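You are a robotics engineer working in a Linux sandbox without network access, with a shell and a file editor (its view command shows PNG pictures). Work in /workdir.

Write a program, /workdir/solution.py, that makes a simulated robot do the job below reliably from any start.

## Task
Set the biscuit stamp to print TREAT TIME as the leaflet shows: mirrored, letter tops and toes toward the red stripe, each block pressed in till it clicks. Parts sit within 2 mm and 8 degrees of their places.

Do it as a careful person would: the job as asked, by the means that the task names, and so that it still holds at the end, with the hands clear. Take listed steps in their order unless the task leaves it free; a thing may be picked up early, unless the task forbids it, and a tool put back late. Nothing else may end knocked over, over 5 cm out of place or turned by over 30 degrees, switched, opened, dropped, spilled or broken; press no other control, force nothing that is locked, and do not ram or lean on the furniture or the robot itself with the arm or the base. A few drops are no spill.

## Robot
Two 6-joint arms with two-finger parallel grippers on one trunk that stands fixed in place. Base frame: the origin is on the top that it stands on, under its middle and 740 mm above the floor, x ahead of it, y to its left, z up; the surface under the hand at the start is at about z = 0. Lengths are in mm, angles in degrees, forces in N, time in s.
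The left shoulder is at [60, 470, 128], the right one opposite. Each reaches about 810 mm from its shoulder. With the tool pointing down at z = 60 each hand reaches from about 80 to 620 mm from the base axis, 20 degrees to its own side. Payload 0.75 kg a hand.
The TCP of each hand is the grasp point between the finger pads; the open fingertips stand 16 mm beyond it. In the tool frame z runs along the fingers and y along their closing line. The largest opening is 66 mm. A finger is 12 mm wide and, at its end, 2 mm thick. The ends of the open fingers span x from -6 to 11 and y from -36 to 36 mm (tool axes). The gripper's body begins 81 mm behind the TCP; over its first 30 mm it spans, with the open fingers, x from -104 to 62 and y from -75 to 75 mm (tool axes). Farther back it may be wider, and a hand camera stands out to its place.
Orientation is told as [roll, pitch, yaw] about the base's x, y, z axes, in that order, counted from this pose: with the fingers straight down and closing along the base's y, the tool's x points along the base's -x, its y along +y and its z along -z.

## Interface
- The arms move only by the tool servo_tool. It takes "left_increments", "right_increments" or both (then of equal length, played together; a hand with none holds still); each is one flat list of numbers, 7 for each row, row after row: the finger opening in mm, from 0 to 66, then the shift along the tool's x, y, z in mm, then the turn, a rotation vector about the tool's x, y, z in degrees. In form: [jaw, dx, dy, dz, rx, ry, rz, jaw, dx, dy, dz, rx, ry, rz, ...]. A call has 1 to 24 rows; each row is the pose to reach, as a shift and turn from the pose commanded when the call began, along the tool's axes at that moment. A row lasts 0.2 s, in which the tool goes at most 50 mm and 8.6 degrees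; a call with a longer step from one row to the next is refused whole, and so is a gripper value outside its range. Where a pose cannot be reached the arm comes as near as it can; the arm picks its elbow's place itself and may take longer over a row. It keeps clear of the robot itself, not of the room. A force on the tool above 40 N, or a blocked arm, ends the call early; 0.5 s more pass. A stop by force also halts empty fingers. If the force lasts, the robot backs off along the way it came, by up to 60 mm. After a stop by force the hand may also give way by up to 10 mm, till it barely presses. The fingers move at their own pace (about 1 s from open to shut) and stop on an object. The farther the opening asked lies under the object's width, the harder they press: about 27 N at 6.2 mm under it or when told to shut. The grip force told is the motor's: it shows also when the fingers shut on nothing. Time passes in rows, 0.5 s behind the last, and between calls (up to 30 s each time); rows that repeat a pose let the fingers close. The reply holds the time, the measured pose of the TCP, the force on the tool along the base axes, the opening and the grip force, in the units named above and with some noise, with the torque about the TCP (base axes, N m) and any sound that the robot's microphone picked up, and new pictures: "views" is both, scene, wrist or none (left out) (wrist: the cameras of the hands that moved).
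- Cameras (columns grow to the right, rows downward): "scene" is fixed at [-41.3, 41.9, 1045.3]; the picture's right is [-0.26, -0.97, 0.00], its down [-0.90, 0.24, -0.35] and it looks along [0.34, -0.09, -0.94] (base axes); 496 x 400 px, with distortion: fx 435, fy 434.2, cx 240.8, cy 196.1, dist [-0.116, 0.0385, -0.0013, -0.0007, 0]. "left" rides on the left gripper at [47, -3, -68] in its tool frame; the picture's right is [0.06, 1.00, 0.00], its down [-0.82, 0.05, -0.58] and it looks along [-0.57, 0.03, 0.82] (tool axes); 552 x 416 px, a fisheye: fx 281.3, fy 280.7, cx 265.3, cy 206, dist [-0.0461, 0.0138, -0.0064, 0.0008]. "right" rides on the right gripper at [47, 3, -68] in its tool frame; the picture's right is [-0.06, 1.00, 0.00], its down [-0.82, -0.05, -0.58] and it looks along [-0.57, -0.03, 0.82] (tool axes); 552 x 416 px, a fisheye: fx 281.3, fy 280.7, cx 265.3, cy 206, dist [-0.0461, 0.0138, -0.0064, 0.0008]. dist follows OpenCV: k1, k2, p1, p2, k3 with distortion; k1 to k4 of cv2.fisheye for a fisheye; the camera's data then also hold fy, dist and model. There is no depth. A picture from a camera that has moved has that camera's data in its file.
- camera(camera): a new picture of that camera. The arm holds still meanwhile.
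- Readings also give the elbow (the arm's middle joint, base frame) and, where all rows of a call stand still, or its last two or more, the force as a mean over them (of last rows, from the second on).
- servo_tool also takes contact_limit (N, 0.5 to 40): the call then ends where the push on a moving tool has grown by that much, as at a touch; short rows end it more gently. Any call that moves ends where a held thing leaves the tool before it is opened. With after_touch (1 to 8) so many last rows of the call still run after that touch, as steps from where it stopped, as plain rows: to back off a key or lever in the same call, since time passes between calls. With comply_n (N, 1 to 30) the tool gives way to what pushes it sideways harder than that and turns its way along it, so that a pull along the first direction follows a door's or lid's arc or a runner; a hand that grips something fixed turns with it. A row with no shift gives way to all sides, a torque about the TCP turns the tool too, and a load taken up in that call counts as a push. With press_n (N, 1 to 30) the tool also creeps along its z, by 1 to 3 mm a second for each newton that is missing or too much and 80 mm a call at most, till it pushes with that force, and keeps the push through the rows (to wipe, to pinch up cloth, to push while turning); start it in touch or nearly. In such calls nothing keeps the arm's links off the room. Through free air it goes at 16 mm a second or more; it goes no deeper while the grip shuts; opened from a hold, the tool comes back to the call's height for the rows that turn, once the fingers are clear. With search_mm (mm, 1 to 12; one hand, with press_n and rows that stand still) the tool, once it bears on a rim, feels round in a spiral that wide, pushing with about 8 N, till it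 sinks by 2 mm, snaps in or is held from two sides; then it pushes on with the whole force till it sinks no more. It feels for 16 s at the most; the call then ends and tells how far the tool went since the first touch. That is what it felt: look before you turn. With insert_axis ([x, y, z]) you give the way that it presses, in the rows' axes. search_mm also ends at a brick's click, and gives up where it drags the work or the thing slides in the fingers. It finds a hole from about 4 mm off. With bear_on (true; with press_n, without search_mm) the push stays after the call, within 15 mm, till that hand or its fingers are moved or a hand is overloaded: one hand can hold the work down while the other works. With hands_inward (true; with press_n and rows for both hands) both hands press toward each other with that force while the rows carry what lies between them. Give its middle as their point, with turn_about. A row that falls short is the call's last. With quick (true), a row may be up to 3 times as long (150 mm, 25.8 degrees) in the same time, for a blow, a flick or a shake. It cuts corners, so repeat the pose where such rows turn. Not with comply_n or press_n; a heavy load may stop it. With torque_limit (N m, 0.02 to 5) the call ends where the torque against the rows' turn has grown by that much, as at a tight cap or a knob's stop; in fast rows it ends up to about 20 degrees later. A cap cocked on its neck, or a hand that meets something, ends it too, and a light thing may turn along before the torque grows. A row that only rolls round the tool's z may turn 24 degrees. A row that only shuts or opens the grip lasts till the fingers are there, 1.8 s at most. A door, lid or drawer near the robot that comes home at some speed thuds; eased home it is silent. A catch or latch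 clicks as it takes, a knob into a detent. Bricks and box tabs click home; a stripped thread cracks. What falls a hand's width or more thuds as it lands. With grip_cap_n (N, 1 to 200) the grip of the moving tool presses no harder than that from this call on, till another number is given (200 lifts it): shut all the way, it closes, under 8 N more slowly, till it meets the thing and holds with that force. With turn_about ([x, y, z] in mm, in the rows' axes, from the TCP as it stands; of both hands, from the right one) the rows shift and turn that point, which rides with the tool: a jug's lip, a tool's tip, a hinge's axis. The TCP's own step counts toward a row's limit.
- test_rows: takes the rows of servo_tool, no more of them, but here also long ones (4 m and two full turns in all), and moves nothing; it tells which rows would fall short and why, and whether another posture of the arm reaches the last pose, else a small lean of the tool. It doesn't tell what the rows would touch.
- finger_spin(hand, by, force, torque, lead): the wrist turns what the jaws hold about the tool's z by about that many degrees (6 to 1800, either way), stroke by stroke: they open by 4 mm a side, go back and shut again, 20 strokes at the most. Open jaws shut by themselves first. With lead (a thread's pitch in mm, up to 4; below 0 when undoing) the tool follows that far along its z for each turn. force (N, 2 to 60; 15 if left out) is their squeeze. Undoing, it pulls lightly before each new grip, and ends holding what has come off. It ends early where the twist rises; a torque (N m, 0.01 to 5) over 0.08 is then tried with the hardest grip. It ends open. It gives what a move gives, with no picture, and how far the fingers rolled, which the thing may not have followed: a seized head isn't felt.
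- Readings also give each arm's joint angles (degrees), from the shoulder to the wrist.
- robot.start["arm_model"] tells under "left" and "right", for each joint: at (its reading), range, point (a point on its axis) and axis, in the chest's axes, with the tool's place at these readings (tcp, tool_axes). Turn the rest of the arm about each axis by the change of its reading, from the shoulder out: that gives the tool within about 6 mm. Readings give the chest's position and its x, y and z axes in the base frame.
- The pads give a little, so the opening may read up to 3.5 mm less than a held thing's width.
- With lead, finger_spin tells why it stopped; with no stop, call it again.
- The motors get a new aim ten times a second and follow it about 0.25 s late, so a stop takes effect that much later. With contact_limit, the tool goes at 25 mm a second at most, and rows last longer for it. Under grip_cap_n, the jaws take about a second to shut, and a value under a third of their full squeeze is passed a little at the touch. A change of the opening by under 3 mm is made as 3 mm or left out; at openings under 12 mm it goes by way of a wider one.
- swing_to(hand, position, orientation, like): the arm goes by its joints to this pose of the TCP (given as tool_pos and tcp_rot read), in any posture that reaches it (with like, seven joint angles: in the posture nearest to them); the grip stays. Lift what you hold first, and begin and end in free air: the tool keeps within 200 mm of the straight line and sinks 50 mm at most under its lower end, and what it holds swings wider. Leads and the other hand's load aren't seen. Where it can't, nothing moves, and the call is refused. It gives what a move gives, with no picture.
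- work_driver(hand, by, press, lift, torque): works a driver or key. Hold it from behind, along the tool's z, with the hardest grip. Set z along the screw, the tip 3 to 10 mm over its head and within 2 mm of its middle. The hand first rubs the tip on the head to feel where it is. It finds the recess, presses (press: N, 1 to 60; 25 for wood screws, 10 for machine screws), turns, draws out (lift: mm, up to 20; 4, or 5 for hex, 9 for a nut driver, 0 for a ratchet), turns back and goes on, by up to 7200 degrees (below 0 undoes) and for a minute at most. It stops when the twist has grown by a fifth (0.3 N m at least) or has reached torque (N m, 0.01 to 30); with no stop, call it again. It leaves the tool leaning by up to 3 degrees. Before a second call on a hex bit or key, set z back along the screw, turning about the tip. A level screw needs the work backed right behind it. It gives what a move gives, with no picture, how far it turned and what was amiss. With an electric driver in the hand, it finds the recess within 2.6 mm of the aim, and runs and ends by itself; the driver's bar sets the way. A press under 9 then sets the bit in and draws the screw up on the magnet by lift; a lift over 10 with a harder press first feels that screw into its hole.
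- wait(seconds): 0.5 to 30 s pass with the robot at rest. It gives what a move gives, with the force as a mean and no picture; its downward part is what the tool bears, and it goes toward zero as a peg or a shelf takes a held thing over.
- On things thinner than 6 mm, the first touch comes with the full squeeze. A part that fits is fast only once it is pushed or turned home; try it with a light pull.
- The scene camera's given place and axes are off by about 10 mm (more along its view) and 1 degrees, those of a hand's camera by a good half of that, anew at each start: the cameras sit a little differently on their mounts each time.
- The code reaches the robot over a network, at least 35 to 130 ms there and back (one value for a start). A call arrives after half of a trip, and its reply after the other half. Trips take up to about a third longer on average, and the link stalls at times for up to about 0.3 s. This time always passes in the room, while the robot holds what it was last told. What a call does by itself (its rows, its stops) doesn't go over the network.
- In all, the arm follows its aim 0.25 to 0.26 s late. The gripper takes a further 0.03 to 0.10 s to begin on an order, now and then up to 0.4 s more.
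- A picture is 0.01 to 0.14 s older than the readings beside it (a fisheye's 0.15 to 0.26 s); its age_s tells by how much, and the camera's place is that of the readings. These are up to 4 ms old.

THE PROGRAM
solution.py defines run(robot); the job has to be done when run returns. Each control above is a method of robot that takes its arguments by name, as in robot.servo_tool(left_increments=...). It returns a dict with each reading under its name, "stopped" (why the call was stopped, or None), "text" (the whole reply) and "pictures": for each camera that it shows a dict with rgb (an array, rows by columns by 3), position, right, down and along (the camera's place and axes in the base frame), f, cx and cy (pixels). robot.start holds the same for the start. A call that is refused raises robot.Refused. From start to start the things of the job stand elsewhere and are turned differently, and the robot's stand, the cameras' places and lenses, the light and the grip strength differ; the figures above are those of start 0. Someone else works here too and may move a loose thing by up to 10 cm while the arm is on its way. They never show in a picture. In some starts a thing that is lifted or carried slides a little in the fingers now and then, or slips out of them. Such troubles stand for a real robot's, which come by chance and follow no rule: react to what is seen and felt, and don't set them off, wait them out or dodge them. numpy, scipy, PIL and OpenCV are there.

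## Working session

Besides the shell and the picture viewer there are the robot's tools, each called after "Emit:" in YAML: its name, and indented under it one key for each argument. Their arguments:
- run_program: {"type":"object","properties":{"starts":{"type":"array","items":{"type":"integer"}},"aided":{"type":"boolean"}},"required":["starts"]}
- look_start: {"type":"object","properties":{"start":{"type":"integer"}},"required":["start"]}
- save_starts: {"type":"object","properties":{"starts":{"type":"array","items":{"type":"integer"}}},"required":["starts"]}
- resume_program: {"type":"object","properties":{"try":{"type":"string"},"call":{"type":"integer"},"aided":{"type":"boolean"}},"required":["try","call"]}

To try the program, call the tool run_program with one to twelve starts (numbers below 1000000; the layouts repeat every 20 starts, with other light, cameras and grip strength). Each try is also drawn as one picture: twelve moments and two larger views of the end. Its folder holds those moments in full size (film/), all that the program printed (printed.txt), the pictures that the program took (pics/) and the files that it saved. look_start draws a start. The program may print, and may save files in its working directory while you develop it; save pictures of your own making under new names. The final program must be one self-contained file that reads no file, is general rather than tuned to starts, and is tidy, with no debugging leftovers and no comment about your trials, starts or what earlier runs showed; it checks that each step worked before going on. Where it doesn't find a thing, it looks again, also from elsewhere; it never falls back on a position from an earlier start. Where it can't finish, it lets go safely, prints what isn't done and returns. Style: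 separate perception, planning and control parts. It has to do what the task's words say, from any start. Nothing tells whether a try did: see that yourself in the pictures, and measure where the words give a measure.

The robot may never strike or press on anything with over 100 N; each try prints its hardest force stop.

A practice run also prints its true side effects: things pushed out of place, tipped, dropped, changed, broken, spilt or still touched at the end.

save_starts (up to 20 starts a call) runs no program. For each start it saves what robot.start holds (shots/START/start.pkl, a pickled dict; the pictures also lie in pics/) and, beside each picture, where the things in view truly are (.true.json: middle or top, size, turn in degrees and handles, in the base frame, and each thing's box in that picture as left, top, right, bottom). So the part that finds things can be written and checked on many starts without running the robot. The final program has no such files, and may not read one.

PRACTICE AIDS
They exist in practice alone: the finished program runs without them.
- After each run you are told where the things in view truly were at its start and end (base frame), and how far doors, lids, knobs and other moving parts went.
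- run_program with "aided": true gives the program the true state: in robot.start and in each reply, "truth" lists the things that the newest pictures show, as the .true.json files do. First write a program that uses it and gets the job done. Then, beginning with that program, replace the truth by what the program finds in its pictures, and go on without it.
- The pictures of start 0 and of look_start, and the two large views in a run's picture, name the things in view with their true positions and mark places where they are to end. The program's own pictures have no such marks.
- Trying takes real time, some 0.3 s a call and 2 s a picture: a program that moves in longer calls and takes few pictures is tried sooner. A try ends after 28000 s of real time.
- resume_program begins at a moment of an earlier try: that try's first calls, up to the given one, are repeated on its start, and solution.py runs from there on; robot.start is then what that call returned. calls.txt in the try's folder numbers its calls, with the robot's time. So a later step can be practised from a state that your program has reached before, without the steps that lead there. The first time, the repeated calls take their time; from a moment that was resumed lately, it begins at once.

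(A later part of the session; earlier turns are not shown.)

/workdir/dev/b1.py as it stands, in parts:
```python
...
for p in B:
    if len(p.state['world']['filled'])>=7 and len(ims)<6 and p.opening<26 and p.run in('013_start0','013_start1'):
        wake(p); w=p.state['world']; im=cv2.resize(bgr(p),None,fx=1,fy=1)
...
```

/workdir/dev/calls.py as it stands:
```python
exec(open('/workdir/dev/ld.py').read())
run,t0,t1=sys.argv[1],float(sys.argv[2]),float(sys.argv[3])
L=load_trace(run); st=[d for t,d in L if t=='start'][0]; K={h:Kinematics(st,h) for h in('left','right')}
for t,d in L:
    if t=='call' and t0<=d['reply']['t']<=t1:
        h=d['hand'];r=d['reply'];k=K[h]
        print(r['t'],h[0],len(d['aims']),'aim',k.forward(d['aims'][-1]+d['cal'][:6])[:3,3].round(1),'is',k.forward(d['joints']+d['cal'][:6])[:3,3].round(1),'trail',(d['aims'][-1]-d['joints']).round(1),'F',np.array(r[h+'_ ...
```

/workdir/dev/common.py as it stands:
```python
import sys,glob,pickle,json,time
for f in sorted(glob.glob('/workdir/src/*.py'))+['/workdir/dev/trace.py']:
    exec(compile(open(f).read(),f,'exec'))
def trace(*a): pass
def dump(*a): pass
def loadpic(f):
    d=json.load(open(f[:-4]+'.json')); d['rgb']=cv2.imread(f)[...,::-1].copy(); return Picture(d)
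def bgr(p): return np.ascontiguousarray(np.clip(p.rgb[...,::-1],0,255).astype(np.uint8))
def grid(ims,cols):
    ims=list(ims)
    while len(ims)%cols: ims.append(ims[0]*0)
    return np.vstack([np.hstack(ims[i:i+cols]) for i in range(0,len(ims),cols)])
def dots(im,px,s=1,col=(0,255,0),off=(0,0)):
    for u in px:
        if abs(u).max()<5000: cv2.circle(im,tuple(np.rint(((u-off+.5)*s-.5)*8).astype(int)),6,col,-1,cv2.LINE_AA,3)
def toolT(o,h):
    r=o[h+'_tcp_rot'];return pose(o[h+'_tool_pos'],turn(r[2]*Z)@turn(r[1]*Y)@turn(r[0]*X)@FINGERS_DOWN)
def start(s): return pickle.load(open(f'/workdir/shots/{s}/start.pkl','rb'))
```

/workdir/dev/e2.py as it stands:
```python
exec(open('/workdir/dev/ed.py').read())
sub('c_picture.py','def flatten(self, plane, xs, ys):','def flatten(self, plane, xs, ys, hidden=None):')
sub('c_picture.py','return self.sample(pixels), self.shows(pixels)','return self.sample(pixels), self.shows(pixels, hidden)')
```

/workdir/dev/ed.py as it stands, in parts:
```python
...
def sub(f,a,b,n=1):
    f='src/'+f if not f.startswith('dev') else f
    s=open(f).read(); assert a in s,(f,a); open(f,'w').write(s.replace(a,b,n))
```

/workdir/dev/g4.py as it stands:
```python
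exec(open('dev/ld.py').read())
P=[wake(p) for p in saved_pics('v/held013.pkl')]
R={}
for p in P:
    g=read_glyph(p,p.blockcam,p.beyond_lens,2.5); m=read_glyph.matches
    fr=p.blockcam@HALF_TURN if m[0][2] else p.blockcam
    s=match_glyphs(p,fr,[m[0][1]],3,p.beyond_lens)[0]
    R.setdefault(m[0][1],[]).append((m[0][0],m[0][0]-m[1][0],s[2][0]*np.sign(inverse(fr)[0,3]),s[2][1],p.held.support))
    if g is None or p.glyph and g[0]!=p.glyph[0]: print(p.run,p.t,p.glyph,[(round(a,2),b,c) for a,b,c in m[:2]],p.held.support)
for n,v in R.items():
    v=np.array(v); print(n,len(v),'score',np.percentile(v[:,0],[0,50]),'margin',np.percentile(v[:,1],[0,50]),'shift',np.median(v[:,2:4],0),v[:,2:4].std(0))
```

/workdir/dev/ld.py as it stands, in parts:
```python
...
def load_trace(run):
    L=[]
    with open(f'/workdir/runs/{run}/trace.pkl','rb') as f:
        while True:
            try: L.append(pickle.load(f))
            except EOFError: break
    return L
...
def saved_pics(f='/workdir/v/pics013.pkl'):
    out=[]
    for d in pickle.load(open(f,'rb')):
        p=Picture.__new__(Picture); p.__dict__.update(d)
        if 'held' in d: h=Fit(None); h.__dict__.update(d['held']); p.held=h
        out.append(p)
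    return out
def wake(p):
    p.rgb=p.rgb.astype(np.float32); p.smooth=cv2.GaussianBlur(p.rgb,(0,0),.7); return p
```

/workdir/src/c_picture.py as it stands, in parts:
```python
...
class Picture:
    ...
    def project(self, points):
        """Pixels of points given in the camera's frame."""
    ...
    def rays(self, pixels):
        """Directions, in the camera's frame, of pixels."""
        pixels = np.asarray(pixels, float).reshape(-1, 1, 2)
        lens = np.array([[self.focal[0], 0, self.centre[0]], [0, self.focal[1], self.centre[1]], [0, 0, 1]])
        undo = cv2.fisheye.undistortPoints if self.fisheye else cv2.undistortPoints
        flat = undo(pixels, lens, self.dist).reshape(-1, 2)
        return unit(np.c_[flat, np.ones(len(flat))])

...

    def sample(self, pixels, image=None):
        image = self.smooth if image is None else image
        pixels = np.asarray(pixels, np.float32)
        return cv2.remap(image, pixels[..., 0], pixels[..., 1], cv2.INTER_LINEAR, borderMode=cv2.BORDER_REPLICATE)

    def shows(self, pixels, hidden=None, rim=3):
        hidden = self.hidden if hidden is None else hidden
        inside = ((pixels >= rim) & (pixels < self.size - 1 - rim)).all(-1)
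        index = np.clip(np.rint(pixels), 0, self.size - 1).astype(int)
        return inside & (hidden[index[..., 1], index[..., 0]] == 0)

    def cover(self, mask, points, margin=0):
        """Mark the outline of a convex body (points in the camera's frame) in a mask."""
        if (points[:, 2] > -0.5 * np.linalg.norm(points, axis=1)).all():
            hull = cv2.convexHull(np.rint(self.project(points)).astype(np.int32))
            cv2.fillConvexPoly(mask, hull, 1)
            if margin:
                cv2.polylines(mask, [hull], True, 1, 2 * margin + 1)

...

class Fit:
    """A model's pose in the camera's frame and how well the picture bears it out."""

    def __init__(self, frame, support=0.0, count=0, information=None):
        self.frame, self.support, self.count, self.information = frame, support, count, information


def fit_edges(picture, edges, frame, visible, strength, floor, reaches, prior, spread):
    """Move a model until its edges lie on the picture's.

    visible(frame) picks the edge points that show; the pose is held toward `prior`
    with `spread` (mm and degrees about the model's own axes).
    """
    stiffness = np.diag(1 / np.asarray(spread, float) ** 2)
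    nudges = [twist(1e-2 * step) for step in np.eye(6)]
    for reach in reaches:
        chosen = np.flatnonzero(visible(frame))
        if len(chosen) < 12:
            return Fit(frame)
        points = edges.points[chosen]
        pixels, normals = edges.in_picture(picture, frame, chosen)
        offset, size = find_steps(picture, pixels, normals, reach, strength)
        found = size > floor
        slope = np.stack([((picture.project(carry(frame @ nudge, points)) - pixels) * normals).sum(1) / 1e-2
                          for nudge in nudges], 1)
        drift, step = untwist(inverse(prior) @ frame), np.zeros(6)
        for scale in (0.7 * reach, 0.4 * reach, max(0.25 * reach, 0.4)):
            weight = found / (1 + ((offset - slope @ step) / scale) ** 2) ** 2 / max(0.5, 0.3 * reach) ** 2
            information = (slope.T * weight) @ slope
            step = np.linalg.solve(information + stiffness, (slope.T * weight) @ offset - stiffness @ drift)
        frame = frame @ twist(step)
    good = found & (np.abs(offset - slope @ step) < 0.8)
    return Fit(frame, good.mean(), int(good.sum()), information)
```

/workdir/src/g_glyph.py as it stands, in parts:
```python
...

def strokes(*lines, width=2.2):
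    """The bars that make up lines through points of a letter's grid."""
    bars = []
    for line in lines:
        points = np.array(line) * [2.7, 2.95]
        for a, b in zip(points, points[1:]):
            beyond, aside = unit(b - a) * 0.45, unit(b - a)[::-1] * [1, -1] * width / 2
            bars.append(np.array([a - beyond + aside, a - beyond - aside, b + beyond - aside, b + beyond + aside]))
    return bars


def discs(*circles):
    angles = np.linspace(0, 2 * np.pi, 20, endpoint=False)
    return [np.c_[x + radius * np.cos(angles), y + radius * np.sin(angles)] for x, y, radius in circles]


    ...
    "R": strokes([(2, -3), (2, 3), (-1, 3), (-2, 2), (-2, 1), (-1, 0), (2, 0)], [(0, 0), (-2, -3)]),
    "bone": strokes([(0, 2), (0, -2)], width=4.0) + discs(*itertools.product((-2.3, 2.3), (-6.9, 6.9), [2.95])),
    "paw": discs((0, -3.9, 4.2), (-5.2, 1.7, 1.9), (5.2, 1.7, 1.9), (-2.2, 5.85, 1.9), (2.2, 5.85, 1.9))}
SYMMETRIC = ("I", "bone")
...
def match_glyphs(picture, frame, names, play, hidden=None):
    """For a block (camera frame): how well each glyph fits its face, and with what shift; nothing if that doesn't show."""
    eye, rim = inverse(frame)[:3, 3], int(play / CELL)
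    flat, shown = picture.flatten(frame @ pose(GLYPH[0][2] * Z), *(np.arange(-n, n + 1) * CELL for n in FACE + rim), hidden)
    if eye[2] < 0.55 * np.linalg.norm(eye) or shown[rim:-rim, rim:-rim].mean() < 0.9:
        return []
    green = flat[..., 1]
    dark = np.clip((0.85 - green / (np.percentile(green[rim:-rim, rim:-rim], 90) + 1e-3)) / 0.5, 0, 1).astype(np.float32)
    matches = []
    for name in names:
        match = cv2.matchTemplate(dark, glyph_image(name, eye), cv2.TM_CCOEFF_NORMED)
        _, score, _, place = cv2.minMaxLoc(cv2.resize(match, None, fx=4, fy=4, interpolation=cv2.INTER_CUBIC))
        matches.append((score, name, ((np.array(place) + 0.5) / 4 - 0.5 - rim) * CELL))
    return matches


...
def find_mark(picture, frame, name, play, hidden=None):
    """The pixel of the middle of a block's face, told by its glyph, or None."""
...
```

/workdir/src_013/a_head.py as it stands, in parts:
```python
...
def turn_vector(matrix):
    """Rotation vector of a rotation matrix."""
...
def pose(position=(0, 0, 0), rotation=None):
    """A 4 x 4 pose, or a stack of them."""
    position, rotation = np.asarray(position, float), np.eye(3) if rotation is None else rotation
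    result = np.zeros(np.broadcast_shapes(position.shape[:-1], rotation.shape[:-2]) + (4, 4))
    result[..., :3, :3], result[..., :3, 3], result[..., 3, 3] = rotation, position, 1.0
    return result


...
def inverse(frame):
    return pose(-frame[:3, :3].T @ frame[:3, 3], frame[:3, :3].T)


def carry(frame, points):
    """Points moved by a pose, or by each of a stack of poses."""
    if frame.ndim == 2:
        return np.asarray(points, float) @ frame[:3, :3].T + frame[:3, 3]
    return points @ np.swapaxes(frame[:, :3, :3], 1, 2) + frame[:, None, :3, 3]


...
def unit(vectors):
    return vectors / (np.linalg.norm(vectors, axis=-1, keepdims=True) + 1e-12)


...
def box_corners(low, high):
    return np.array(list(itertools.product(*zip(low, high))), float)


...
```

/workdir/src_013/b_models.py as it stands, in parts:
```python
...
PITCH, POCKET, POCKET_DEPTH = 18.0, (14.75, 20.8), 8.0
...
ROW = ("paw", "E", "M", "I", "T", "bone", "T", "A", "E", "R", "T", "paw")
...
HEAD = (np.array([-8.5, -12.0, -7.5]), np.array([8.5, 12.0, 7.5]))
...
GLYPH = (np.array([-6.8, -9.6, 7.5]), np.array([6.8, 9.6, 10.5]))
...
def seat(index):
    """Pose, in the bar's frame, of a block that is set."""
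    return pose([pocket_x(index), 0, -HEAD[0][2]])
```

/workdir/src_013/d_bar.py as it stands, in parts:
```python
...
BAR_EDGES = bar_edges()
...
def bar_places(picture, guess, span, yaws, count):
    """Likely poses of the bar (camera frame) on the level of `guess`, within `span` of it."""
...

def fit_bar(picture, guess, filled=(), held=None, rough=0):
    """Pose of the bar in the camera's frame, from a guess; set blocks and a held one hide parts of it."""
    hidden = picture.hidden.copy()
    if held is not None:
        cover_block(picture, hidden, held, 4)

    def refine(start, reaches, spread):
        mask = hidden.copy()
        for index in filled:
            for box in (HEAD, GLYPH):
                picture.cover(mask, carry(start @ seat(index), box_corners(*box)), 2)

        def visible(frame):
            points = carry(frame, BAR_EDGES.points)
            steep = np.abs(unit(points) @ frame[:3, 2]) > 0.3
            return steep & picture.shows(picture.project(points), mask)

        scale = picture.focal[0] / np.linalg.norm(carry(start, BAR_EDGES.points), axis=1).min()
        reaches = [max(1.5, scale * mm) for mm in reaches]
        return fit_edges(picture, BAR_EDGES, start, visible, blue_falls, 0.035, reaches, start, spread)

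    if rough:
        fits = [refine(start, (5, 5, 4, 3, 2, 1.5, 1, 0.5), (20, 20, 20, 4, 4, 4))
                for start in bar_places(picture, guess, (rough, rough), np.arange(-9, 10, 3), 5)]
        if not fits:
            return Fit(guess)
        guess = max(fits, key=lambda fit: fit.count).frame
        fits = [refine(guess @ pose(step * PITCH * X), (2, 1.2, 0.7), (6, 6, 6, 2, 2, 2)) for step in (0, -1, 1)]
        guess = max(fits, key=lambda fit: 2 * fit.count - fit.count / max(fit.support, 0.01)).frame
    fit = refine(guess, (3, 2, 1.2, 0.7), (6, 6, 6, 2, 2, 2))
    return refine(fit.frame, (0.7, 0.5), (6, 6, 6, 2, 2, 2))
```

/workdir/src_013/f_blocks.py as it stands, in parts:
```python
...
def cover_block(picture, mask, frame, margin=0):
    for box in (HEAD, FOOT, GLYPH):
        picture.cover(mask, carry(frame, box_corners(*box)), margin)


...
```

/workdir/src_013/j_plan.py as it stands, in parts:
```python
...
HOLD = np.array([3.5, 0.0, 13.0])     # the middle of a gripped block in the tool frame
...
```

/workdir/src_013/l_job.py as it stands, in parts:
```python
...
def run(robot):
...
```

```bash
cd /workdir && cat > dev/e3.py <<'E'
exec(open('/workdir/dev/ed.py').read())
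sub('g_glyph.py','width=2.2','width=1.7')
sub('g_glyph.py','np.array(line) * [2.7, 2.95]','2.88 * np.array(line)')
sub('g_glyph.py','unit(b - a) * 0.45','unit(b - a) * 0.3')
sub('g_glyph.py','width=4.0) + discs(*itertools.product((-2.3, 2.3), (-6.9, 6.9), [2.95]))','width=3.2) + discs(*itertools.product((-2.25, 2.25), (-6.75, 6.75), [2.6]))')
sub('g_glyph.py','(0, -3.9, 4.2), (-5.2, 1.7, 1.9), (5.2, 1.7, 1.9), (-2.2, 5.85, 1.9), (2.2, 5.85, 1.9)','(0, -3.95, 3.8), (-5.65, 1.65, 1.5), (5.65, 1.65, 1.5), (-2.2, 5.8, 1.5), (2.2, 5.8, 1.5)')
sub('g_glyph.py','''    green = flat[..., 1]
    dark = np.clip((0.85 - green / (np.percentile(green[rim:-rim, rim:-rim], 90) + 1e-3)) / 0.5, 0, 1).astype(np.float32)
''','''    brown = np.log((flat[..., 0] + 4) / (flat[..., 1] + 4))     # unlike darkness, this doesn't follow the shadows
    ground, glyph = np.percentile(brown[rim:-rim, rim:-rim], (25, 93))
    brown = np.clip((brown - ground) / (0.7 * (glyph - ground) + 1e-3), 0, 1).astype(np.float32)
''')
sub('g_glyph.py','cv2.matchTemplate(dark,','cv2.matchTemplate(brown,')
sub('c_picture.py','def fit_edges(picture, edges, frame, visible, strength, floor, reaches, prior, spread):','def fit_edges(picture, edges, frame, visible, strength, floor, reaches, prior, spread, marks=()):')
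sub('c_picture.py','''    with `spread` (mm and degrees about the model's own axes).
''','''    with `spread` (mm and degrees about the model's own axes).  Marks are pairs of
    a point of the model and the pixel at which it has been found.
''')
sub('c_picture.py','''        found = size > floor
''','''        found, count = size > floor, len(points)
        for (point, pixel), normal in itertools.product(marks, np.eye(2)):
            expected = picture.project(carry(frame, point))
            points, pixels, normals = np.vstack([points, point]), np.vstack([pixels, expected]), np.vstack([normals, normal])
            offset, found = np.r_[offset, (pixel - expected) @ normal], np.r_[found, MARK_WEIGHT]
''')
sub('c_picture.py','''    good = found & (np.abs(offset - slope @ step) < 0.8)
''','''    good = (found * (np.abs(offset - slope @ step) < 0.8))[:count]
''')
sub('c_picture.py','''class Fit:
''','''MARK_WEIGHT = 4.0     # a mark counts for as much as so many edge points


class Fit:
''')
s=open('src/d_bar.py').read()
a=s.index('def fit_bar')
s=s[:a]+'''def fit_bar(picture, guess, filled=(), held=None, rough=0):
    """Pose of the bar in the camera's frame, from a guess; set blocks hide parts of it, but their glyphs mark it."""
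    hidden = picture.hidden.copy()
    if held is not None:
        cover_block(picture, hidden, held, 4)

    def refine(start, reaches, spread):
        mask, marks = hidden.copy(), []
        for index in filled:
            pixel = find_mark(picture, start @ seat(index), ROW[index], 4, hidden)
            marks += [] if pixel is None else [(carry(seat(index), GLYPH[0][2] * Z), pixel)]
        if marks:
            misses = [picture.on_plane(pixel, start @ pose(point)) for point, pixel in marks]
            start = start @ pose(np.median(misses, 0))
        for index, box in itertools.product(filled, (HEAD, GLYPH)):
            picture.cover(mask, carry(start @ seat(index), box_corners(*box)), 2)

        def visible(frame):
            points = carry(frame, BAR_EDGES.points)
            steep = np.abs(unit(points) @ frame[:3, 2]) > 0.3
            return steep & picture.shows(picture.project(points), mask)

        scale = picture.focal[0] / np.linalg.norm(carry(start, BAR_EDGES.points), axis=1).min()
        reaches = [max(1.5, scale * mm) for mm in reaches]
        fit = fit_edges(picture, BAR_EDGES, start, visible, blue_falls, 0.035, reaches, start, spread, marks)
        fit.marks = len(marks)
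        return fit

    if rough:
        fits = [refine(start, (5, 5, 4, 3, 2, 1.5, 1, 0.5), (20, 20, 20, 4, 4, 4))
                for start in bar_places(picture, guess, (rough, rough), np.arange(-9, 10, 3), 5)]
        if not fits:
            return Fit(guess)
        guess = max(fits, key=lambda fit: fit.count).frame
        fits = [refine(guess @ pose(step * PITCH * X), (2, 1.2, 0.7), (6, 6, 6, 2, 2, 2)) for step in (0, -1, 1)]
        guess = max(fits, key=lambda fit: 2 * fit.count - fit.count / max(fit.support, 0.01)).frame
    spread=(6, 6, 6, 2, 2, 2) if rough else SPR
    fit = refine(guess, (3, 2, 1.2, 0.7), spread)
    return refine(fit.frame, (0.7, 0.5), spread)
SPR=(6, 6, 6, 2, 2, 2)

'''
open('src/d_bar.py','w').write(s)
sub('c_picture.py','''    def sample(self''','''    def on_plane(self, pixel, plane):
        """Where the ray of a pixel meets the xy plane of a frame (given in the camera's frame), in that frame."""
        ray, eye = self.rays(pixel)[0] @ plane[:3, :3], inverse(plane)[:3, 3]
        return eye - ray * eye[2] / ray[2]

    def sample(self''')
E
python dev/e3.py; python dev/g4.py; cat > dev/b2.py <<'E'
exec(open('dev/ld.py').read())
P=[wake(p) for p in saved_pics('v/bar013.pkl')]
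last=None
for p in P:
    w=p.state['world']; guess=inverse(p.frame)@w['bar']; held=getattr(p,'blockcam',None)
    filled=set(w['filled']); idx=int(round(carry(inverse(w['bar']),carry(p.tool,HOLD))[0]/18+5.5))
    if held is None and p.opening>26: filled|={idx}
    out=f'{p.run[-1]} {p.t:6.0f} {p.hand[0]} {"H" if held is not None else "-"} i{idx:2d} n{len(filled):2d}'
    for SPR in((6,6,6,2,2,2),(3,3,.5,.25,.25,1)):
        f=fit_bar(p,guess,filled,held)
        d=inverse(w['bar'])@p.frame@f.frame
        out+=f' | {carry(d,seat(idx)[:3,3]*X)-seat(idx)[:3,3]*X} {turn_vector(d[:3,:3])} s{f.support:.2f} c{f.count} m{f.marks}'
    if len(filled)>3 and p.run[-1] in '01': print(out)
E
python dev/b2.py
```

```text
E 16 score [0.95 0.98] margin [0.45 0.48] shift [-0.44 -0.09] [0.46 0.13]
T 20 score [0.96 0.98] margin [0.12 0.16] shift [ 0.12 -0.09] [0.46 0.09]
M 8 score [0.93 0.97] margin [0.24 0.3 ] shift [-0.81 -0.03] [0.4  0.12]
R 8 score [0.92 0.96] margin [0.23 0.37] shift [ 0.12 -0.16] [0.39 0.05]
I 8 score [0.97 0.99] margin [0.12 0.14] shift [ 0.19 -0.12] [0.29 0.16]
A 8 score [0.94 0.95] margin [0.51 0.56] shift [ 0.31 -0.16] [0.13 0.07]
paw 45 score [0.96 0.98] margin [0.47 0.52] shift [-0.09 -0.09] [0.3  0.07]
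bone 21 score [0.94 0.99] margin [0.23 0.34] shift [-0.16  0.09] [0.58 0.07]
0    430 r - i 2 n 4 | [-0.08  1.03  0.25] [ 0.7  -0.21 -0.11] s0.87 c214 m4 | [-0.08  1.03  0.26] [ 0.47 -0.21 -0.1 ] s0.87 c215 m4
0    549 r H i 9 n 4 | [0.16 0.28 0.16] [ 0.33  0.07 -0.07] s0.97 c190 m1 | [0.16 0.29 0.17] [ 0.04  0.04 -0.06] s0.97 c190 m1
0    566 r - i 9 n 5 | [0.01 0.15 0.08] [ 0.59  0.02 -0.01] s0.94 c178 m3 | [0.   0.16 0.08] [ 0.31  0.   -0.  ] s0.94 c177 m3
0    625 r H i 6 n 5 | [-0.02  0.6   0.  ] [ 1.04 -0.21 -0.06] s0.89 c110 m2 | [ 0.01  0.62 -0.07] [ 0.26 -0.26 -0.08] s0.89 c109 m2
0    643 r - i 6 n 6 | [0.39 0.52 0.3 ] [ 0.75 -0.12 -0.15] s0.85 c112 m4 | [0.37 0.49 0.32] [ 0.51 -0.09 -0.11] s0.83 c109 m4
0    707 l H i 3 n 6 | [0.36 0.24 0.05] [ 1.25 -0.02 -0.04] s0.88 c68 m1 | [ 0.31  0.3  -0.16] [ 0.04 -0.01 -0.03] s0.91 c72 m1
0    736 l - i 3 n 7 | [ 0.07 -0.85  0.27] [ 1.05 -0.04  0.4 ] s0.81 c71 m4 | [ 0.05 -0.91  0.16] [ 0.53 -0.07  0.48] s0.80 c70 m4
0    801 r H i 7 n 7 | [-0.11 -0.31  0.38] [ 0.52 -0.03  0.4 ] s0.81 c52 m6 | [-0.15 -0.34  0.26] [ 0.29 -0.01  0.39] s0.84 c54 m6
0    822 r - i 7 n 8 | [ 1.03 -0.07  0.41] [ 0.42 -0.18  0.29] s0.77 c63 m8 | [ 0.98 -0.1   0.33] [ 0.16 -0.18  0.34] s0.79 c65 m8
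0    887 l H i 0 n 8 | [-1.57 -0.42  3.15] [2.61 0.38 0.2 ] s0.81 c79 m3 | [ 0.89 -0.76  0.32] [ 0.42 -0.04  0.27] s0.73 c71 m4
0    905 l - i 0 n 9 | [-1.96 -0.08  4.83] [2.9  1.42 0.07] s0.90 c87 m6 | [ 1.21 -0.59  0.17] [ 0.6  -0.08  0.3 ] s0.76 c74 m6
0    969 r H i11 n 9 | [1.05 0.22 0.48] [ 0.92 -0.19  0.28] s0.74 c68 m3 | [0.99 0.2  0.23] [ 0.39 -0.08  0.29] s0.75 c69 m3
0    982 r - i11 n10 | [ 1.   -0.    0.56] [ 0.84 -0.05  0.3 ] s0.68 c73 m5 | [ 0.98 -0.05  0.52] [ 0.51 -0.11  0.29] s0.68 c73 m5
1    519 r - i 3 n 4 | [ 1.2  -1.51 -1.  ] [ 0.17 -0.26 -0.1 ] s0.96 c157 m2 | [ 1.21 -1.52 -0.99] [ 0.23 -0.26 -0.1 ] s0.96 c157 m2
1    579 r H i10 n 4 | [ 0.38 -0.06  0.58] [ 0.79 -0.41 -0.32] s0.90 c45 m1 | [ 0.36 -0.1   0.11] [ 0.22 -0.02 -0.4 ] s0.90 c46 m1
1    598 r - i10 n 5 | [-1.02 -0.07  0.23] [ 0.83  0.17 -0.23] s0.94 c83 m2 | [-1.01 -0.09  0.18] [ 0.29  0.07 -0.27] s0.93 c82 m2
1    682 r H i11 n 5 | [-0.93 -0.32  0.69] [ 0.83  0.01 -0.09] s0.90 c26 m2 | [-0.86 -0.39  0.52] [ 0.37 -0.14 -0.06] s0.84 c26 m2
1    688 r H i11 n 5 | [-0.73 -0.24  1.16] [ 0.68 -0.81 -0.25] s0.85 c28 m2 | [-0.81 -0.44  0.3 ] [ 0.07 -0.15 -0.5 ] s0.82 c27 m2
1    694 r H i11 n 5 | [-0.92  0.01  0.91] [ 0.72 -0.64 -0.33] s1.00 c26 m2 | [-1.04 -0.08  0.39] [ 0.3  -0.11 -0.45] s0.93 c26 m2
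1    717 r H i11 n 5 | [-0.65  0.18  0.45] [ 0.58 -0.82 -0.21] s1.00 c25 m2 | [-0.95  0.16 -0.05] [ 0.42 -0.02 -0.17] s0.92 c24 m2
1    722 r H i11 n 5 | [-0.83  0.    0.58] [ 1.06 -0.21 -0.01] s0.66 c19 m2 | [-0.84 -0.37  0.19] [ 0.22 -0.06 -0.44] s0.74 c20 m2
1    725 r H i11 n 5 | [-1.52 -0.04  2.68] [-0.01 -1.12 -0.22] s0.75 c21 m0 | [-1.61 -0.57  0.48] [-0.01 -0.09 -0.75] s0.63 c19 m0
1    749 r H i11 n 5 | [-1.2 -0.2  2. ] [-0.04 -0.62 -0.4 ] s0.86 c19 m0 | [-1.16 -0.41  0.33] [-0.01 -0.07 -0.31] s0.65 c17 m0
1    755 r H i11 n 5 | [-2.57 -0.09  1.97] [-0.05 -0.44 -0.34] s0.81 c22 m0 | [-1.59 -0.46  0.23] [-0.   -0.04 -0.51] s0.68 c19 m0
1    761 r H i11 n 5 | [-1.66  0.16  1.97] [-0.02  0.08 -0.38] s0.66 c19 m0 | [-1.17  0.01  0.18] [-0.   -0.04 -0.01] s0.64 c18 m0
1    840 l H i 0 n 5 | [ 1.81 -0.33  0.99] [ 0.18  0.02 -0.19] s0.80 c74 m0 | [ 1.79 -0.3   0.96] [-0.    0.19 -0.24] s0.80 c74 m0
1    908 l H i 1 n 5 | [3.08 0.01 1.28] [ 0.46  0.69 -0.28] s0.87 c71 m0 | [3.04 0.02 1.13] [-0.01  0.27 -0.23] s0.86 c70 m0
1    910 l H i 0 n 5 | [ 3.2  -0.09  1.43] [ 0.82  1.03 -0.4 ] s0.80 c74 m0 | [ 3.16 -0.07  0.97] [ 0.01  0.24 -0.35] s0.80 c74 m0
1   1061 l H i 6 n 5 | [ 2.94 -0.47  1.04] [-0.02  0.39 -0.37] s0.60 c84 m0 | [ 2.02 -0.5   0.86] [-0.03  0.18 -0.35] s0.59 c83 m0
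1   1062 l H i 5 n 5 | [-0.18 -0.06 -0.25] [ 0.54 -0.05 -0.02] s0.90 c152 m1 | [-0.2  -0.06 -0.29] [ 0.11 -0.03 -0.02] s0.91 c153 m1
1   1064 l H i 6 n 5 | [-0.21 -0.2   0.17] [ 1.05 -0.29 -0.09] s0.88 c119 m3 | [-0.27 -0.24  0.06] [ 0.48 -0.24 -0.09] s0.88 c121 m3
1   1082 l - i 6 n 6 | [-1.94 -0.7   0.25] [ 1.05 -0.19 -0.09] s0.87 c138 m5 | [-1.95 -0.71  0.22] [ 0.71 -0.19 -0.09] s0.89 c141 m5
1   1144 r H i 5 n 6 | [-1.73 -0.3  -0.87] [ 0.4  -0.09  0.02] s0.86 c108 m2 | [-1.74 -0.33 -0.82] [ 0.31 -0.13  0.01] s0.85 c107 m2
1   1162 r - i 5 n 7 | [ 0.12 -0.7  -0.2 ] [ 0.25 -0.38  0.06] s0.79 c108 m5 | [ 0.07 -0.69 -0.35] [ 0.25 -0.31  0.07] s0.79 c108 m5
1   1223 r H i 2 n 7 | [-0.22 -0.83 -1.27] [ 0.57 -0.69  0.13] s0.92 c133 m4 | [-0.22 -0.85 -1.23] [ 0.3  -0.6   0.11] s0.91 c131 m4
1   1259 r - i 2 n 8 | [-0.12 -0.57 -0.56] [ 0.35 -0.38  0.11] s0.90 c116 m6 | [-0.13 -0.58 -0.55] [ 0.28 -0.32  0.11] s0.90 c116 m6
1   1318 l H i 1 n 8 | [ 0.04 -0.06 -0.19] [ 1.07 -0.49  0.13] s0.98 c117 m4 | [ 0.02 -0.06 -0.11] [ 0.48 -0.37  0.09] s0.97 c116 m4
1   1333 l - i 1 n 9 | [-0.32  0.11  0.41] [ 0.8  -0.13  0.09] s0.90 c109 m7 | [-0.3   0.08  0.39] [ 0.67 -0.11  0.08] s0.88 c107 m7
1   1375 r H i 8 n 9 | [-0.81  0.3  -0.01] [0.19 0.12 0.21] s0.93 c53 m2 | [-0.78  0.2  -0.08] [0.05 0.08 0.25] s0.88 c50 m2
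1   1392 r - i 8 n10 | [-0.57  0.79  0.27] [0.74 0.19 0.19] s0.79 c52 m5 | [-0.61  0.65  0.33] [0.23 0.21 0.22] s0.74 c49 m5
1   1404 r H i11 n10 | [-0.32  1.62  1.46] [ 1.22 -1.11  0.52] s0.81 c17 m2 | [-0.47  1.3  -0.07] [ 0.29 -0.01  0.33] s0.90 c19 m2
1   1409 r H i11 n10 | [-0.56  1.47  1.21] [ 0.67 -0.84  0.38] s0.95 c18 m2 | [-0.67  1.33  0.19] [ 0.1  -0.06  0.28] s0.79 c15 m2
1   1415 r H i11 n10 | [-0.53  1.34  1.12] [ 0.75 -0.21  0.51] s0.83 c20 m2 | [-0.44  1.29  0.53] [ 0.18 -0.14  0.64] s0.79 c19 m2
```

```bash
cd /workdir && cat > dev/b3.py <<'E'
exec(open('dev/ld.py').read())
SPR=(3,3,.5,.25,.25,1)
P=[wake(p) for p in saved_pics('v/bar013.pkl') if p.run[-1]==sys.argv[1] and round(p.t) in map(int,sys.argv[2:])]
ims=[]
for p in P:
    w=p.state['world']; guess=inverse(p.frame)@w['bar']; held=getattr(p,'blockcam',None)
    f=fit_bar(p,guess,w['filled'],held); im=cv2.resize(bgr(p)[:330,150:400],None,fx=1.6,fy=1.6,interpolation=cv2.INTER_CUBIC)
    dots(im,p.project(carry(f.frame,BAR_EDGES.points)),1.6,off=(150,0)); cv2.putText(im,f'{p.t} {f.support:.2f} {f.count} {w["bar"][:3,3].round(1)} {sorted(w["filled"])}',(5,15),0,.45,(0,255,255)); ims.append(im)
cv2.imwrite('v/b.png',grid(ims,4))
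E
python dev/b3.py 1 682 725 840 910; grep -a -n 'TROUBLE' runs/013_start1/out.txt | cut -c1-100; awk '$1>=838 && $1<=1065' runs/013_start1/out.txt | grep -av -e '-- ' | cut -c1-150 | head -50
```

```text
352:682 TROUBLE the bar isn't where it was
361:688 TROUBLE the bar isn't where it was
370:694 TROUBLE the bar isn't where it was
392:717 TROUBLE the bar isn't where it was
408:725 TROUBLE the bar isn't where it was
430:749 TROUBLE the bar isn't where it was
439:755 TROUBLE the bar isn't where it was
448:761 TROUBLE the bar isn't where it was
502:904 TROUBLE the block didn't go into its pocket
523:937 TROUBLE a block isn't in its pocket
812:1404 TROUBLE the bar isn't where it was
821:1409 TROUBLE the bar isn't where it was
830:1415 TROUBLE the bar isn't where it was
840   held [ 3.49  0.31 11.48] moved [ 0.13 -0.12 -0.11] [-0.19 -0.37  0.07] rating 1.82 0.97
840   glyph ('paw', False) [(0.88, 'paw', 0), (0.38, 'A', 1)] e 0.86
840   bar [ 1.81 -0.66  0.95  0.18  0.02 -0.19] 0.8 74
842   at [-0.82 -1.46  5.24] 0.72 F [ 1.4  0.2 -4.1] op 22.8 32.9
843   at [0.38 0.13 1.49] 0.19 F [ 0.1 -1.   3. ] op 22.8 33.3
848   at [ 0.11 -0.01  0.01] 0.07 F [ 1.4 -3.1  0.4] op 22.8 33.3
850   at [ 1.05 -2.26  6.54] 0.63 F [-0.4  0.6 16.5] op 22.8 33.0
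868    ! stopped in row 2 (left hand): the force on the tool changed by as much as was asked; the commanded pose now lies on the row's line, as far al
868   at [-0.67  0.07  6.73] 1.67 F [-0.9  2.  -0.2] op 22.8 32.9
886    ! stopped in row 2 (left hand): the force on the tool changed by as much as was asked; the commanded pose now lies on the row's line, as far al
886   at [ 5.25 -3.75  6.57] 2.16 F [-1.3  2.8 -0.6] op 22.8 32.7
904    ! stopped in row 2 (left hand): the force on the tool changed by as much as was asked; the commanded pose now lies on the row's line, as far al
904 TROUBLE the block didn't go into its pocket
908   held [ 3.41  0.29 10.81] moved [-0.08 -0.02 -0.67] [-0.18  0.04  0.09] rating 1.75 0.95
908   glyph ('paw', False) [(0.91, 'paw', 0), (0.4, 'A', 1)] e 0.86
910   held [ 3.45  0.31 10.82] moved [0.04 0.02 0.01] [-0.19  0.36 -0.01] rating 1.87 0.94
910   glyph ('paw', False) [(0.91, 'paw', 0), (0.39, 'A', 1)] e 0.85
910   bar [ 3.18 -0.78 -0.35  0.82  1.03 -0.4 ] 0.8 74
912   at [ 0.81 -1.13  0.06] 0.21 F [-0.6 -1.1 -3.2] op 23.0 33.1
915   at [ 0.29 -0.28  0.46] 0.26 F [ 0.1 -0.9  2.6] op 23.0 33.0
916   at [ 0.01  0.35 -0.01] 0.1 F [-0.4 -0.9  3.4] op 23.0 32.9
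918   at [ 0.51 -0.49  6.6 ] 0.44 F [-1.5  3.8 13.1] op 23.0 33.2
926    ! stopped in row 2 (left hand): it sank and bears again, or is held from two sides; the commanded pose is now the measured one None [-6.3, 6.7,
926   at [-5.8   6.   -1.62] 0.56 F [-1.2  2.1  0.1] op 23.0 33.2
928 pushed 14 [ 1.7 -4.2 12.7] [224.26  61.87  45.9 ] False
929 pushed 22 [ 1.9 -2.5 31.8] [224.25  61.95  45.52] False
930 pushed 30 [ 2.4 -1.9 38.8] [224.1  62.2  44.7] False
932    ! stopped in row 3 (left hand): the force on the tool passed its limit at 40 N (the readings are from after the stop); the commanded pose is no
933   held [3.56 0.4  9.28] moved [ 0.11  0.09 -1.54] [-0.06  0.98  0.1 ] rating 1.14 0.65
933   glyph ('paw', False) [(0.87, 'paw', 0), (0.44, 'A', 1)] e 0.84
937   bar [ 3.33 -0.2   0.38  2.17  0.64 -0.31] 0.91 67
937 SEAT 0 paw None [(0.26, 'E', 0), (0.23, 'M', 0)] clicked False
937 TROUBLE a block isn't in its pocket
941   identify [223.31  87.36] flat [225.24  73.59  20.67] 0.35 whole False
945   identify [227.16  76.55] flat [223.65  76.11  21.44] 0.96 whole False
945   identify [142.16 169.05] flat [141.89 161.74  21.24] 0.88 whole True
949   identify [225.11  78.19] flat [224.18  76.23  20.8 ] 0.91 whole False
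952   identify [268.52 -20.86] flat [257.99  -9.14  20.7 ] -0.02 whole False
952   identify [226.02  79.14] flat [224.37  76.32  21.54] 0.95 whole False
952 PLAN left flat None [141.89 161.74  21.24] width 24.0 lean 0 yaw -131 att 0
956   refit [142.68 161.63  20.84] moved [ 0.79 -0.1  -0.4 ] 0.35 rating 0.98 0.96
961   at [-0.85  0.33  0.7 ] 0.58 F [-0.1  0.4 -4.3] op 39.8 0.0
962   at [-0.74 -0.11  0.96] 0.56 F [-1.   0.7 -0.9] op 23.0 32.8
964   held [ 4.02  0.43 14.65] moved [-0.04  0.43  0.68] [-0.06  0.14  0.06] rating 1.84 0.92
964  SETDOWN flat [178.2 111.2  20.5] lean 0 yaw -120 onward True cost 1033.59
966   held [ 4.01  0.48 14.63] moved [-0.02  0.05 -0.02] [-0.1  -0.33 -0.07] rating 1.91 0.95
966   identify [215.68  81.82] flat [224.52  76.6   20.49] 0.75 whole False
967   held [ 4.03  0.48 14.57] moved [ 0.03  0.   -0.06] [-0.02 -0.23 -0.03] rating 1.92 0.96
967  SETDOWN flat [163.16 151.19  20.5 ] lean 0 yaw -120 onward True cost 1036.36
970   held [ 3.99  0.49 14.69] moved [-0.04  0.01  0.12] [-0.06  0.   -0.01] rating 1.88 0.95
```

View /workdir/v/b.png

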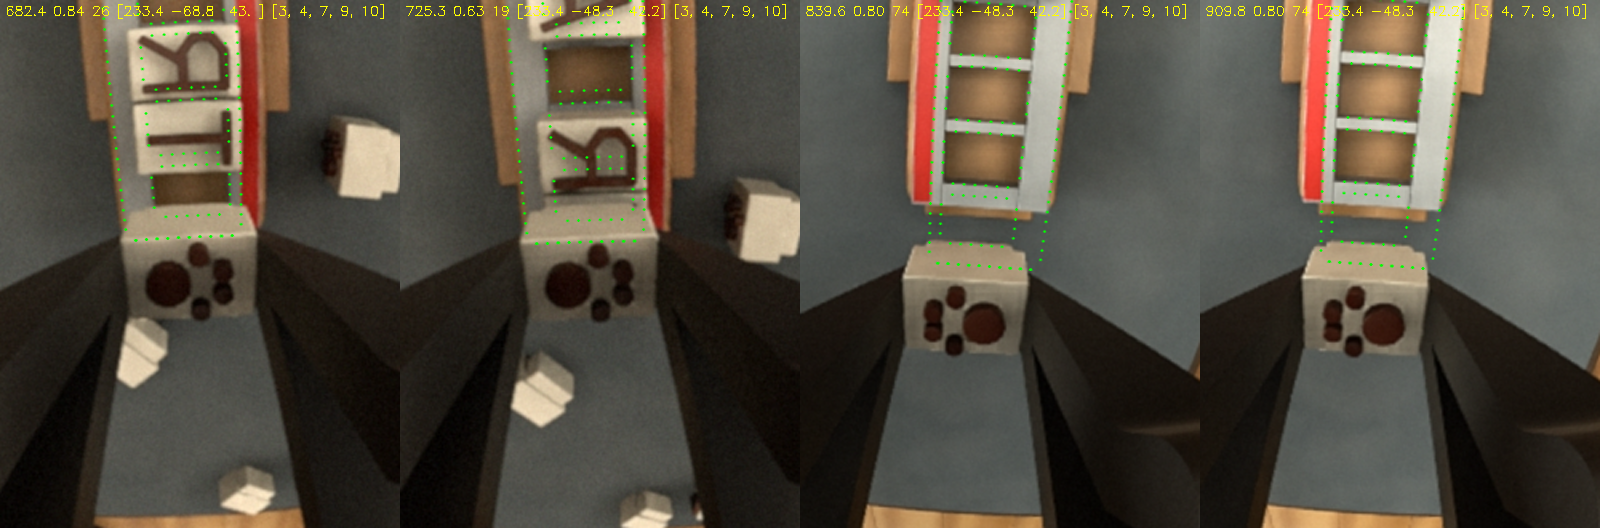

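```bash
cd /workdir && awk '$1>=980' runs/013_start0/out.txt | grep -av -e '-- ' | cut -c1-150 | head -40; python dev/calls.py 013_start0 980 1045 | cut -c1-200; python - <<'E'
exec(open('/workdir/dev/ld.py').read())
L=load_trace('013_start0'); n=0
for k,d in L:
    if k=='call' and d['reply']['t']>980 and 'reach' in d['reply']['text'] and n<3:
        n+=1; print(d['reply']['t'],d['aims'][[0,-1]]); t=d['reply']['text']; i=t.index('reach'); print(t[max(0,i-300):i+300])
E
```

```text
982   bar [ 0.89 -0.52 -0.03  0.85 -0.16  0.29] 0.69 74
982   bar [-5.15  2.44 -1.62  5.72 -0.42 -1.81] 0.42 44
982   bar [ -8.52   3.56 -11.18   7.87  -6.41  -1.96] 0.39 34
982 TROUBLE the bar isn't where it was
1019   identify [147.5   97.09] inverted [152.38  99.21  10.45] -0.21 whole False
1032 TROUBLE the right arm was stopped on its way
1033 TROUBLE the right arm was stopped on its way
1040   identify [ 207.15 -298.66] flat [ 204.62 -296.87   20.98] 0.96 whole True
1045   identify [ 273.14 -660.  ] on edge [ 271.14 -656.6    11.71] -0.6 whole False
1049   identify [ 361.21 -662.5 ] flat [ 363.58 -681.88    8.55] -0.75 whole False
1054   identify [ 476.91 -672.5 ] inverted [ 492.16 -668.62   10.58] -0.33 whole False
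1063   identify [176.92 254.65] flat [177.43 254.1   20.66] 0.97 whole True
1099   identify [ 309.76 -349.68] inverted [ 323.95 -351.42   22.71] 0.37 whole False
1099   identify [ 204.76 -294.68] flat [ 204.35 -297.18   20.84] 0.94 whole True
1099   identify [ 144.76 -182.18] inverted [ 139.47 -167.83   10.5 ] -0.66 whole False
1111   identify [ 500.07 -680.  ] upright [ 512.8  -679.05   14.36] -0.32 whole False
1124   identify [-90.   -12.65] inverted [-100.66   -2.41   10.5 ] -0.68 whole False
1124   identify [-47.5   44.85] flat [-51.02  44.41   8.55] -0.51 whole False
1128   identify [-75.   -21.89] on edge [-69.76   0.49  12.08] -0.45 whole False
1128 TROUBLE there is no clear way for the right arm
1134   identify [-120.   -117.88] on edge [-121.82 -128.2    12.  ] -0.29 whole False
1134   identify [-92.5  -67.88] flat [-82.53 -80.81   8.59] -0.34 whole False
1134   identify [-77.5  -37.88] flat [-82.94 -49.44   8.54] -0.95 whole False
1134   identify [-120.     -7.88] flat [-116.27    3.53    8.69] -0.85 whole True
1134   identify [-77.5   -7.88] upright [-89.4   -6.68  14.47] -1.0 whole True
1134   identify [-120.    154.62] flat [-115.22  187.26    8.38] 0.03 whole False
1148   identify [177.58 255.73] flat [177.32 253.88  20.59] 0.97 whole True
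1185   identify [ 204.27 -296.18] flat [ 204.6  -296.91   20.53] 0.96 whole True
1198   identify [ 456.89 -680.  ] inverted [ 461.7  -676.67   10.43] -0.26 whole False
1219 TROUBLE the right arm was stopped on its way
1225   identify [-120.   -155.95] on edge [-123.13 -162.55   11.76] -0.42 whole True
1225   identify [ -92.5  -153.45] inverted [ -87.88 -165.17   11.03] -0.15 whole False
1225   identify [-85.   -10.95] flat [-92.7 -14.3   8.3] -1.58 whole True
1227 TROUBLE the right arm was stopped on its way
1228 TROUBLE the right arm was stopped on its way
1229 TROUBLE the right arm was stopped on its way
1230 TROUBLE the right arm was stopped on its way
1232 TROUBLE the right arm was stopped on its way
1233 TROUBLE the right arm was stopped on its way
1234 TROUBLE the right arm was stopped on its way
980.9 r 4 aim [ 286.8 -113.3   99.3] is [ 285.8 -116.    92.4] trail [ 0.  -0.4 -0.9  0.2  0.6 -0.1] F [ 0.8  0.4 -4.3] op 39.8 {}  
981.7 r 1 aim [ 286.5 -113.8   99.6] is [ 286.  -115.7   92.7] trail [ 0.  -0.5 -0.6  0.2  0.4 -0.1] F [ 1.2  1.2 -3.8] op 39.8 {'views': 'wrist'}  
983.6 r 5 aim [ 231.2 -124.   237.9] is [ 232.3 -125.2  231.1] trail [-0.1 -0.3 -0.8  0.7  0.5 -0.3] F [ 0.9  0.6 -4.5] op 66.0 {}  
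984.4 r 1 aim [ 230.4 -124.1  238.1] is [ 232.2 -125.3  231.4] trail [ 0.  -0.4 -0.6  0.6  0.4 -0.3] F [ 0.3  1.5 -3.4] op 66.0 {'views': 'wrist'}  
986.2 r 6 aim [ 404.8 -161.3  229.3] is [ 403.5 -162.8  232. ] trail [ 0.2  0.6 -0.4 -0.3  0.1 -0. ] F [-6.7 -4.4 -4.2] op 66.0 {}  
987.1 r 1 aim [ 405.2 -162.   229.9] is [ 403.6 -162.8  232.1] trail [-0.   0.6 -0.5 -0.   0.2 -0.1] F [-4.7 -5.3 -3.8] op 66.0 {'views': 'wrist'}  
989.1 r 7 aim [ 392.9 -337.8  231.1] is [ 395.4 -338.1  228.5] trail [ 0.4 -0.6  0.1 -0.5  0.2  0.5] F [6.4 1.7 2.7] op 66.0 {}  
989.9 r 1 aim [ 392.8 -338.7  230.6] is [ 395.3 -338.   228.5] trail [ 0.  -0.6  0.2 -0.1  0.2  0. ] F [6.5 1.9 1.4] op 66.0 {'views': 'wrist'}  
992.0 r 7 aim [ 215.7 -311.7  230.7] is [ 217.2 -311.5  231.7] trail [-0.1  0.2  0.1  0.3  0.5 -0.3] F [3.3 2.9 1.3] op 66.0 {}  
992.8 r 1 aim [ 214.7 -311.9  231.5] is [ 217.1 -311.5  231.6] trail [ 0.1 -0.2  0.2  0.2  0.4 -0.3] F [2.4 1.6 1.7] op 66.0 {'views': 'wrist'}  
996.6 r 16 aim [ 227.5 -452.5  249.8] is [ 228.7 -450.   249.6] trail [-0.2  0.2 -0.1 -0.5  0.6 -0. ] F [3.4 0.4 2.3] op 66.0 {}  
1000.7 l 17 aim [236.9 125.7 229.5] is [234.3 126.6 227.7] trail [-0.5  0.2 -0.5  0.4  0.  -0.2] F [-3.1  4.7 -1.7] op 66.0 {}  
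1001.5 l 1 aim [234.6 123.9 228.2] is [234.3 126.2 228. ] trail [-0.1  0.3 -0.3  0.5 -0.1 -0.3] F [-2.   4.4 -2.3] op 66.0 {'views': 'wrist'}  
1003.4 l 6 aim [392.4  97.2 228.3] is [391.4  99.4 230.9] trail [ 0.   0.6 -0.4  0.2 -0.1 -0.2] F [-5.9  6.9 -3.5] op 66.0 {}  
1004.2 l 1 aim [393.   98.9 228.5] is [391.4  99.3 230.9] trail [-0.1  0.5 -0.3 -0.   0.1 -0. ] F [-6.3  6.5 -3.7] op 66.0 {'views': 'wrist'}  
1006.2 l 7 aim [373.8 284.  231.6] is [377.5 280.6 227. ] trail [-0.2 -1.4  0.7 -0.2 -0.  -0.1] F [ 6.2 -3.7  2.4] op 66.0 {}  
1007.0 l 1 aim [374.9 282.7 230.5] is [377.5 280.6 227. ] trail [-0.2 -1.   0.6  0.  -0.2 -0.1] F [ 6.7 -2.   2.6] op 66.0 {'views': 'wrist'}  
1008.7 l 5 aim [231.  293.5 230.9] is [234.7 293.  230.3] trail [ 0.5 -0.4  0.1 -0.2  0.5  0.6] F [ 3.1 -3.   2.4] op 66.0 {}  
1009.5 l 1 aim [231.2 294.  230.9] is [234.5 293.1 230.4] trail [ 0.4 -0.4  0.2 -0.2  0.4  0.1] F [ 4.5 -2.3  1.2] op 66.0 {'views': 'wrist'}  
1013.4 l 16 aim [226.6 453.  250. ] is [226.9 452.6 251.5] trail [ 0.8 -0.1  0.3 -0.8 -0.2  1. ] F [ 3.6 -0.5  1.6] op 66.0 {}  
1018.2 l 20 aim [81.5 23.6 87.6] is [79.8 29.  86.2] trail [-0.5  0.6 -1.1  1.   0.1 -0.5] F [-1.5  6.9  0.6] op 66.0 {}  
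1019.0 l 1 aim [78.8 24.3 86.5] is [79.9 28.6 86.2] trail [-0.1  0.5 -0.8  0.7 -0.  -0.1] F [-0.9  6.5 -0.3] op 66.0 {'views': 'wrist'}  
1023.7 l 19 aim [226.7 453.8 248.4] is [230.  453.9 248.7] trail [ 1.1 -0.6  0.4 -0.8  0.2  0.9] F [ 2.4 -0.8  2. ] op 66.0 {}  
1028.7 r 20 aim [  70.  -221.6  212. ] is [  73.3 -224.   210.8] trail [ 0.4 -0.1 -0.2  0.4 -0.5 -0.2] F [ 1.2 -4.  -2. ] op 66.0 {}  
1031.7 r 19 aim [-92.8  -8.8  86.8] is [ -63.5 -102.4  156.9] trail [ -1.5  21.9 -21.8   0.3  -1.5  -1.7] F [ 2.7 -6.2 -0.6] op 66.0 {}  
1032.5 r 4 aim [ -62.3 -102.7  189.4] is [ -64.4 -100.5  163.1] trail [-0.  -1.2 -3.3 -0.4  4.4 -0.8] F [ 3.  -5.1 -3.2] op 66.0 {}  
1033.4 r 10 aim [-89.5 -39.8  84.7] is [ -64.3 -100.3  163.4] trail [  1.2   6.6   5.5  -4.8 -26.1 -53.9] F [ 2.  -4.2 -1.6] op 66.0 {}  
1034.2 r 4 aim [ -63.  -100.7  195.9] is [ -64.2 -100.2  163.5] trail [ 0.  -1.1 -4.7 -0.4  5.4 -1.2] F [ 1.4 -3.8 -2.8] op 66.0 {}  
1039.2 r 21 aim [ 192.2 -302.9   94.4] is [ 192.6 -299.8   96.1] trail [ 0.5 -0.7  0.9 -1.2 -0.5  1.4] F [2.1 4.3 1.7] op 66.0 {}  
1040.0 r 1 aim [ 192.  -301.6   95. ] is [ 192.4 -300.1   96.2] trail [ 0.1 -0.5  0.6 -0.3 -0.5  0.9] F [3.3 3.4 0.4] op 66.0 {'views': 'wrist'}  
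1044.1 r 16 aim [ 296.4 -546.    94.4] is [ 293.9 -541.7   90.4] trail [-0.4 -0.1 -0.6 -0.8  0.1  0.9] F [-3.7  1.3 -1.2] op 66.0 {}  
1044.9 r 1 aim [ 295.8 -544.9   92.6] is [ 294.2 -541.8   90.6] trail [-0.3  0.2 -0.5 -0.6  0.2  0.5] F [-3.4  0.8 -1.8] op 66.0 {'views': 'wrist'}  
1031.7 [[ 98.74 -14.44 109.95 -10.36  95.32 -37.89]
 [112.74  36.    64.85 -12.66  91.24 -45.34]]
right_tool_pos: [-55.5, -105.3, 159.5]
right_tcp_rot: [0.0, 18.6, 158.8]
right_force: [2.7, -6.2, -0.6]
right_moment: [-0.22, -0.01, -0.11]
right_opening: 66.0
right_grasp_force: 0.0
right_joint angles: [114.3, 14.1, 0.0, 86.7, -12.9, 92.7, -43.7]
right_elbow: [6.0, -351.1, 405.0]
right hand out of reach, approached as far as the arm can: row 12 (row 12: the arm would meet the robot's body; short by 4.0 mm and 0.0 degrees)
right joints allow a turn about the tool's z of: [0.0, -130.0]
chest position: [0.0, -0.0, 128.0]
chest axes: [[1.0, 0.0, 0.0], [0.0, 1.0, 0.0], [0.0, 0.0, 1.0]]
1032.5 [[114.28  13.41  84.98 -12.94  94.79 -44.17]
 [114.28  12.88  82.13 -13.28  98.1  -44.84]]
]
right_tool_pos: [-56.4, -103.3, 165.4]
right_tcp_rot: [-0.1, 18.4, 158.9]
right_force: [3.0, -5.1, -3.2]
right_moment: [0.14, 0.13, 0.04]
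right_opening: 66.0
right_grasp_force: 0.1
right_joint angles: [114.3, 14.1, 0.0, 85.4, -12.9, 93.7, -44.0]
right_elbow: [6.0, -350.9, 404.0]
right hand out of reach, approached as far as the arm can: row 1 (row 1: the arm would meet the robot's body; short by 4.0 mm and 0.0 degrees)
right joints allow a turn about the tool's z of: [0.0, -130.0]
chest position: [0.0, -0.0, 128.0]
chest axes: [[1.0, 0.0, 0.0], [0.0, 1.0, 0.0], [0.0, 0.0, 1.0]]
1033.4 [[114.54  15.2   86.25 -13.72  90.41 -50.12]
 [115.39  20.74  90.83 -17.69  67.64 -97.92]]
]
right_tool_pos: [-56.4, -103.2, 165.7]
right_tcp_rot: [-0.1, 18.4, 158.9]
right_force: [2.0, -4.2, -1.6]
right_moment: [0.18, 0.11, 0.05]
right_opening: 66.0
right_grasp_force: 0.1
right_joint angles: [114.2, 14.1, 0.0, 85.3, -12.9, 93.8, -44.0]
right_elbow: [6.0, -350.9, 404.0]
right hand out of reach, approached as far as the arm can: row 1 (row 1: the arm would meet the robot's body; short by 16.0 mm and 7.0 degrees)
right joints allow a turn about the tool's z of: [0.0, -130.0]
chest position: [0.0, -0.0, 128.0]
chest axes: [[1.0, 0.0, 0.0], [0.0, 1.0, 0.0], [0.0, 0.0, 1.0]]
```

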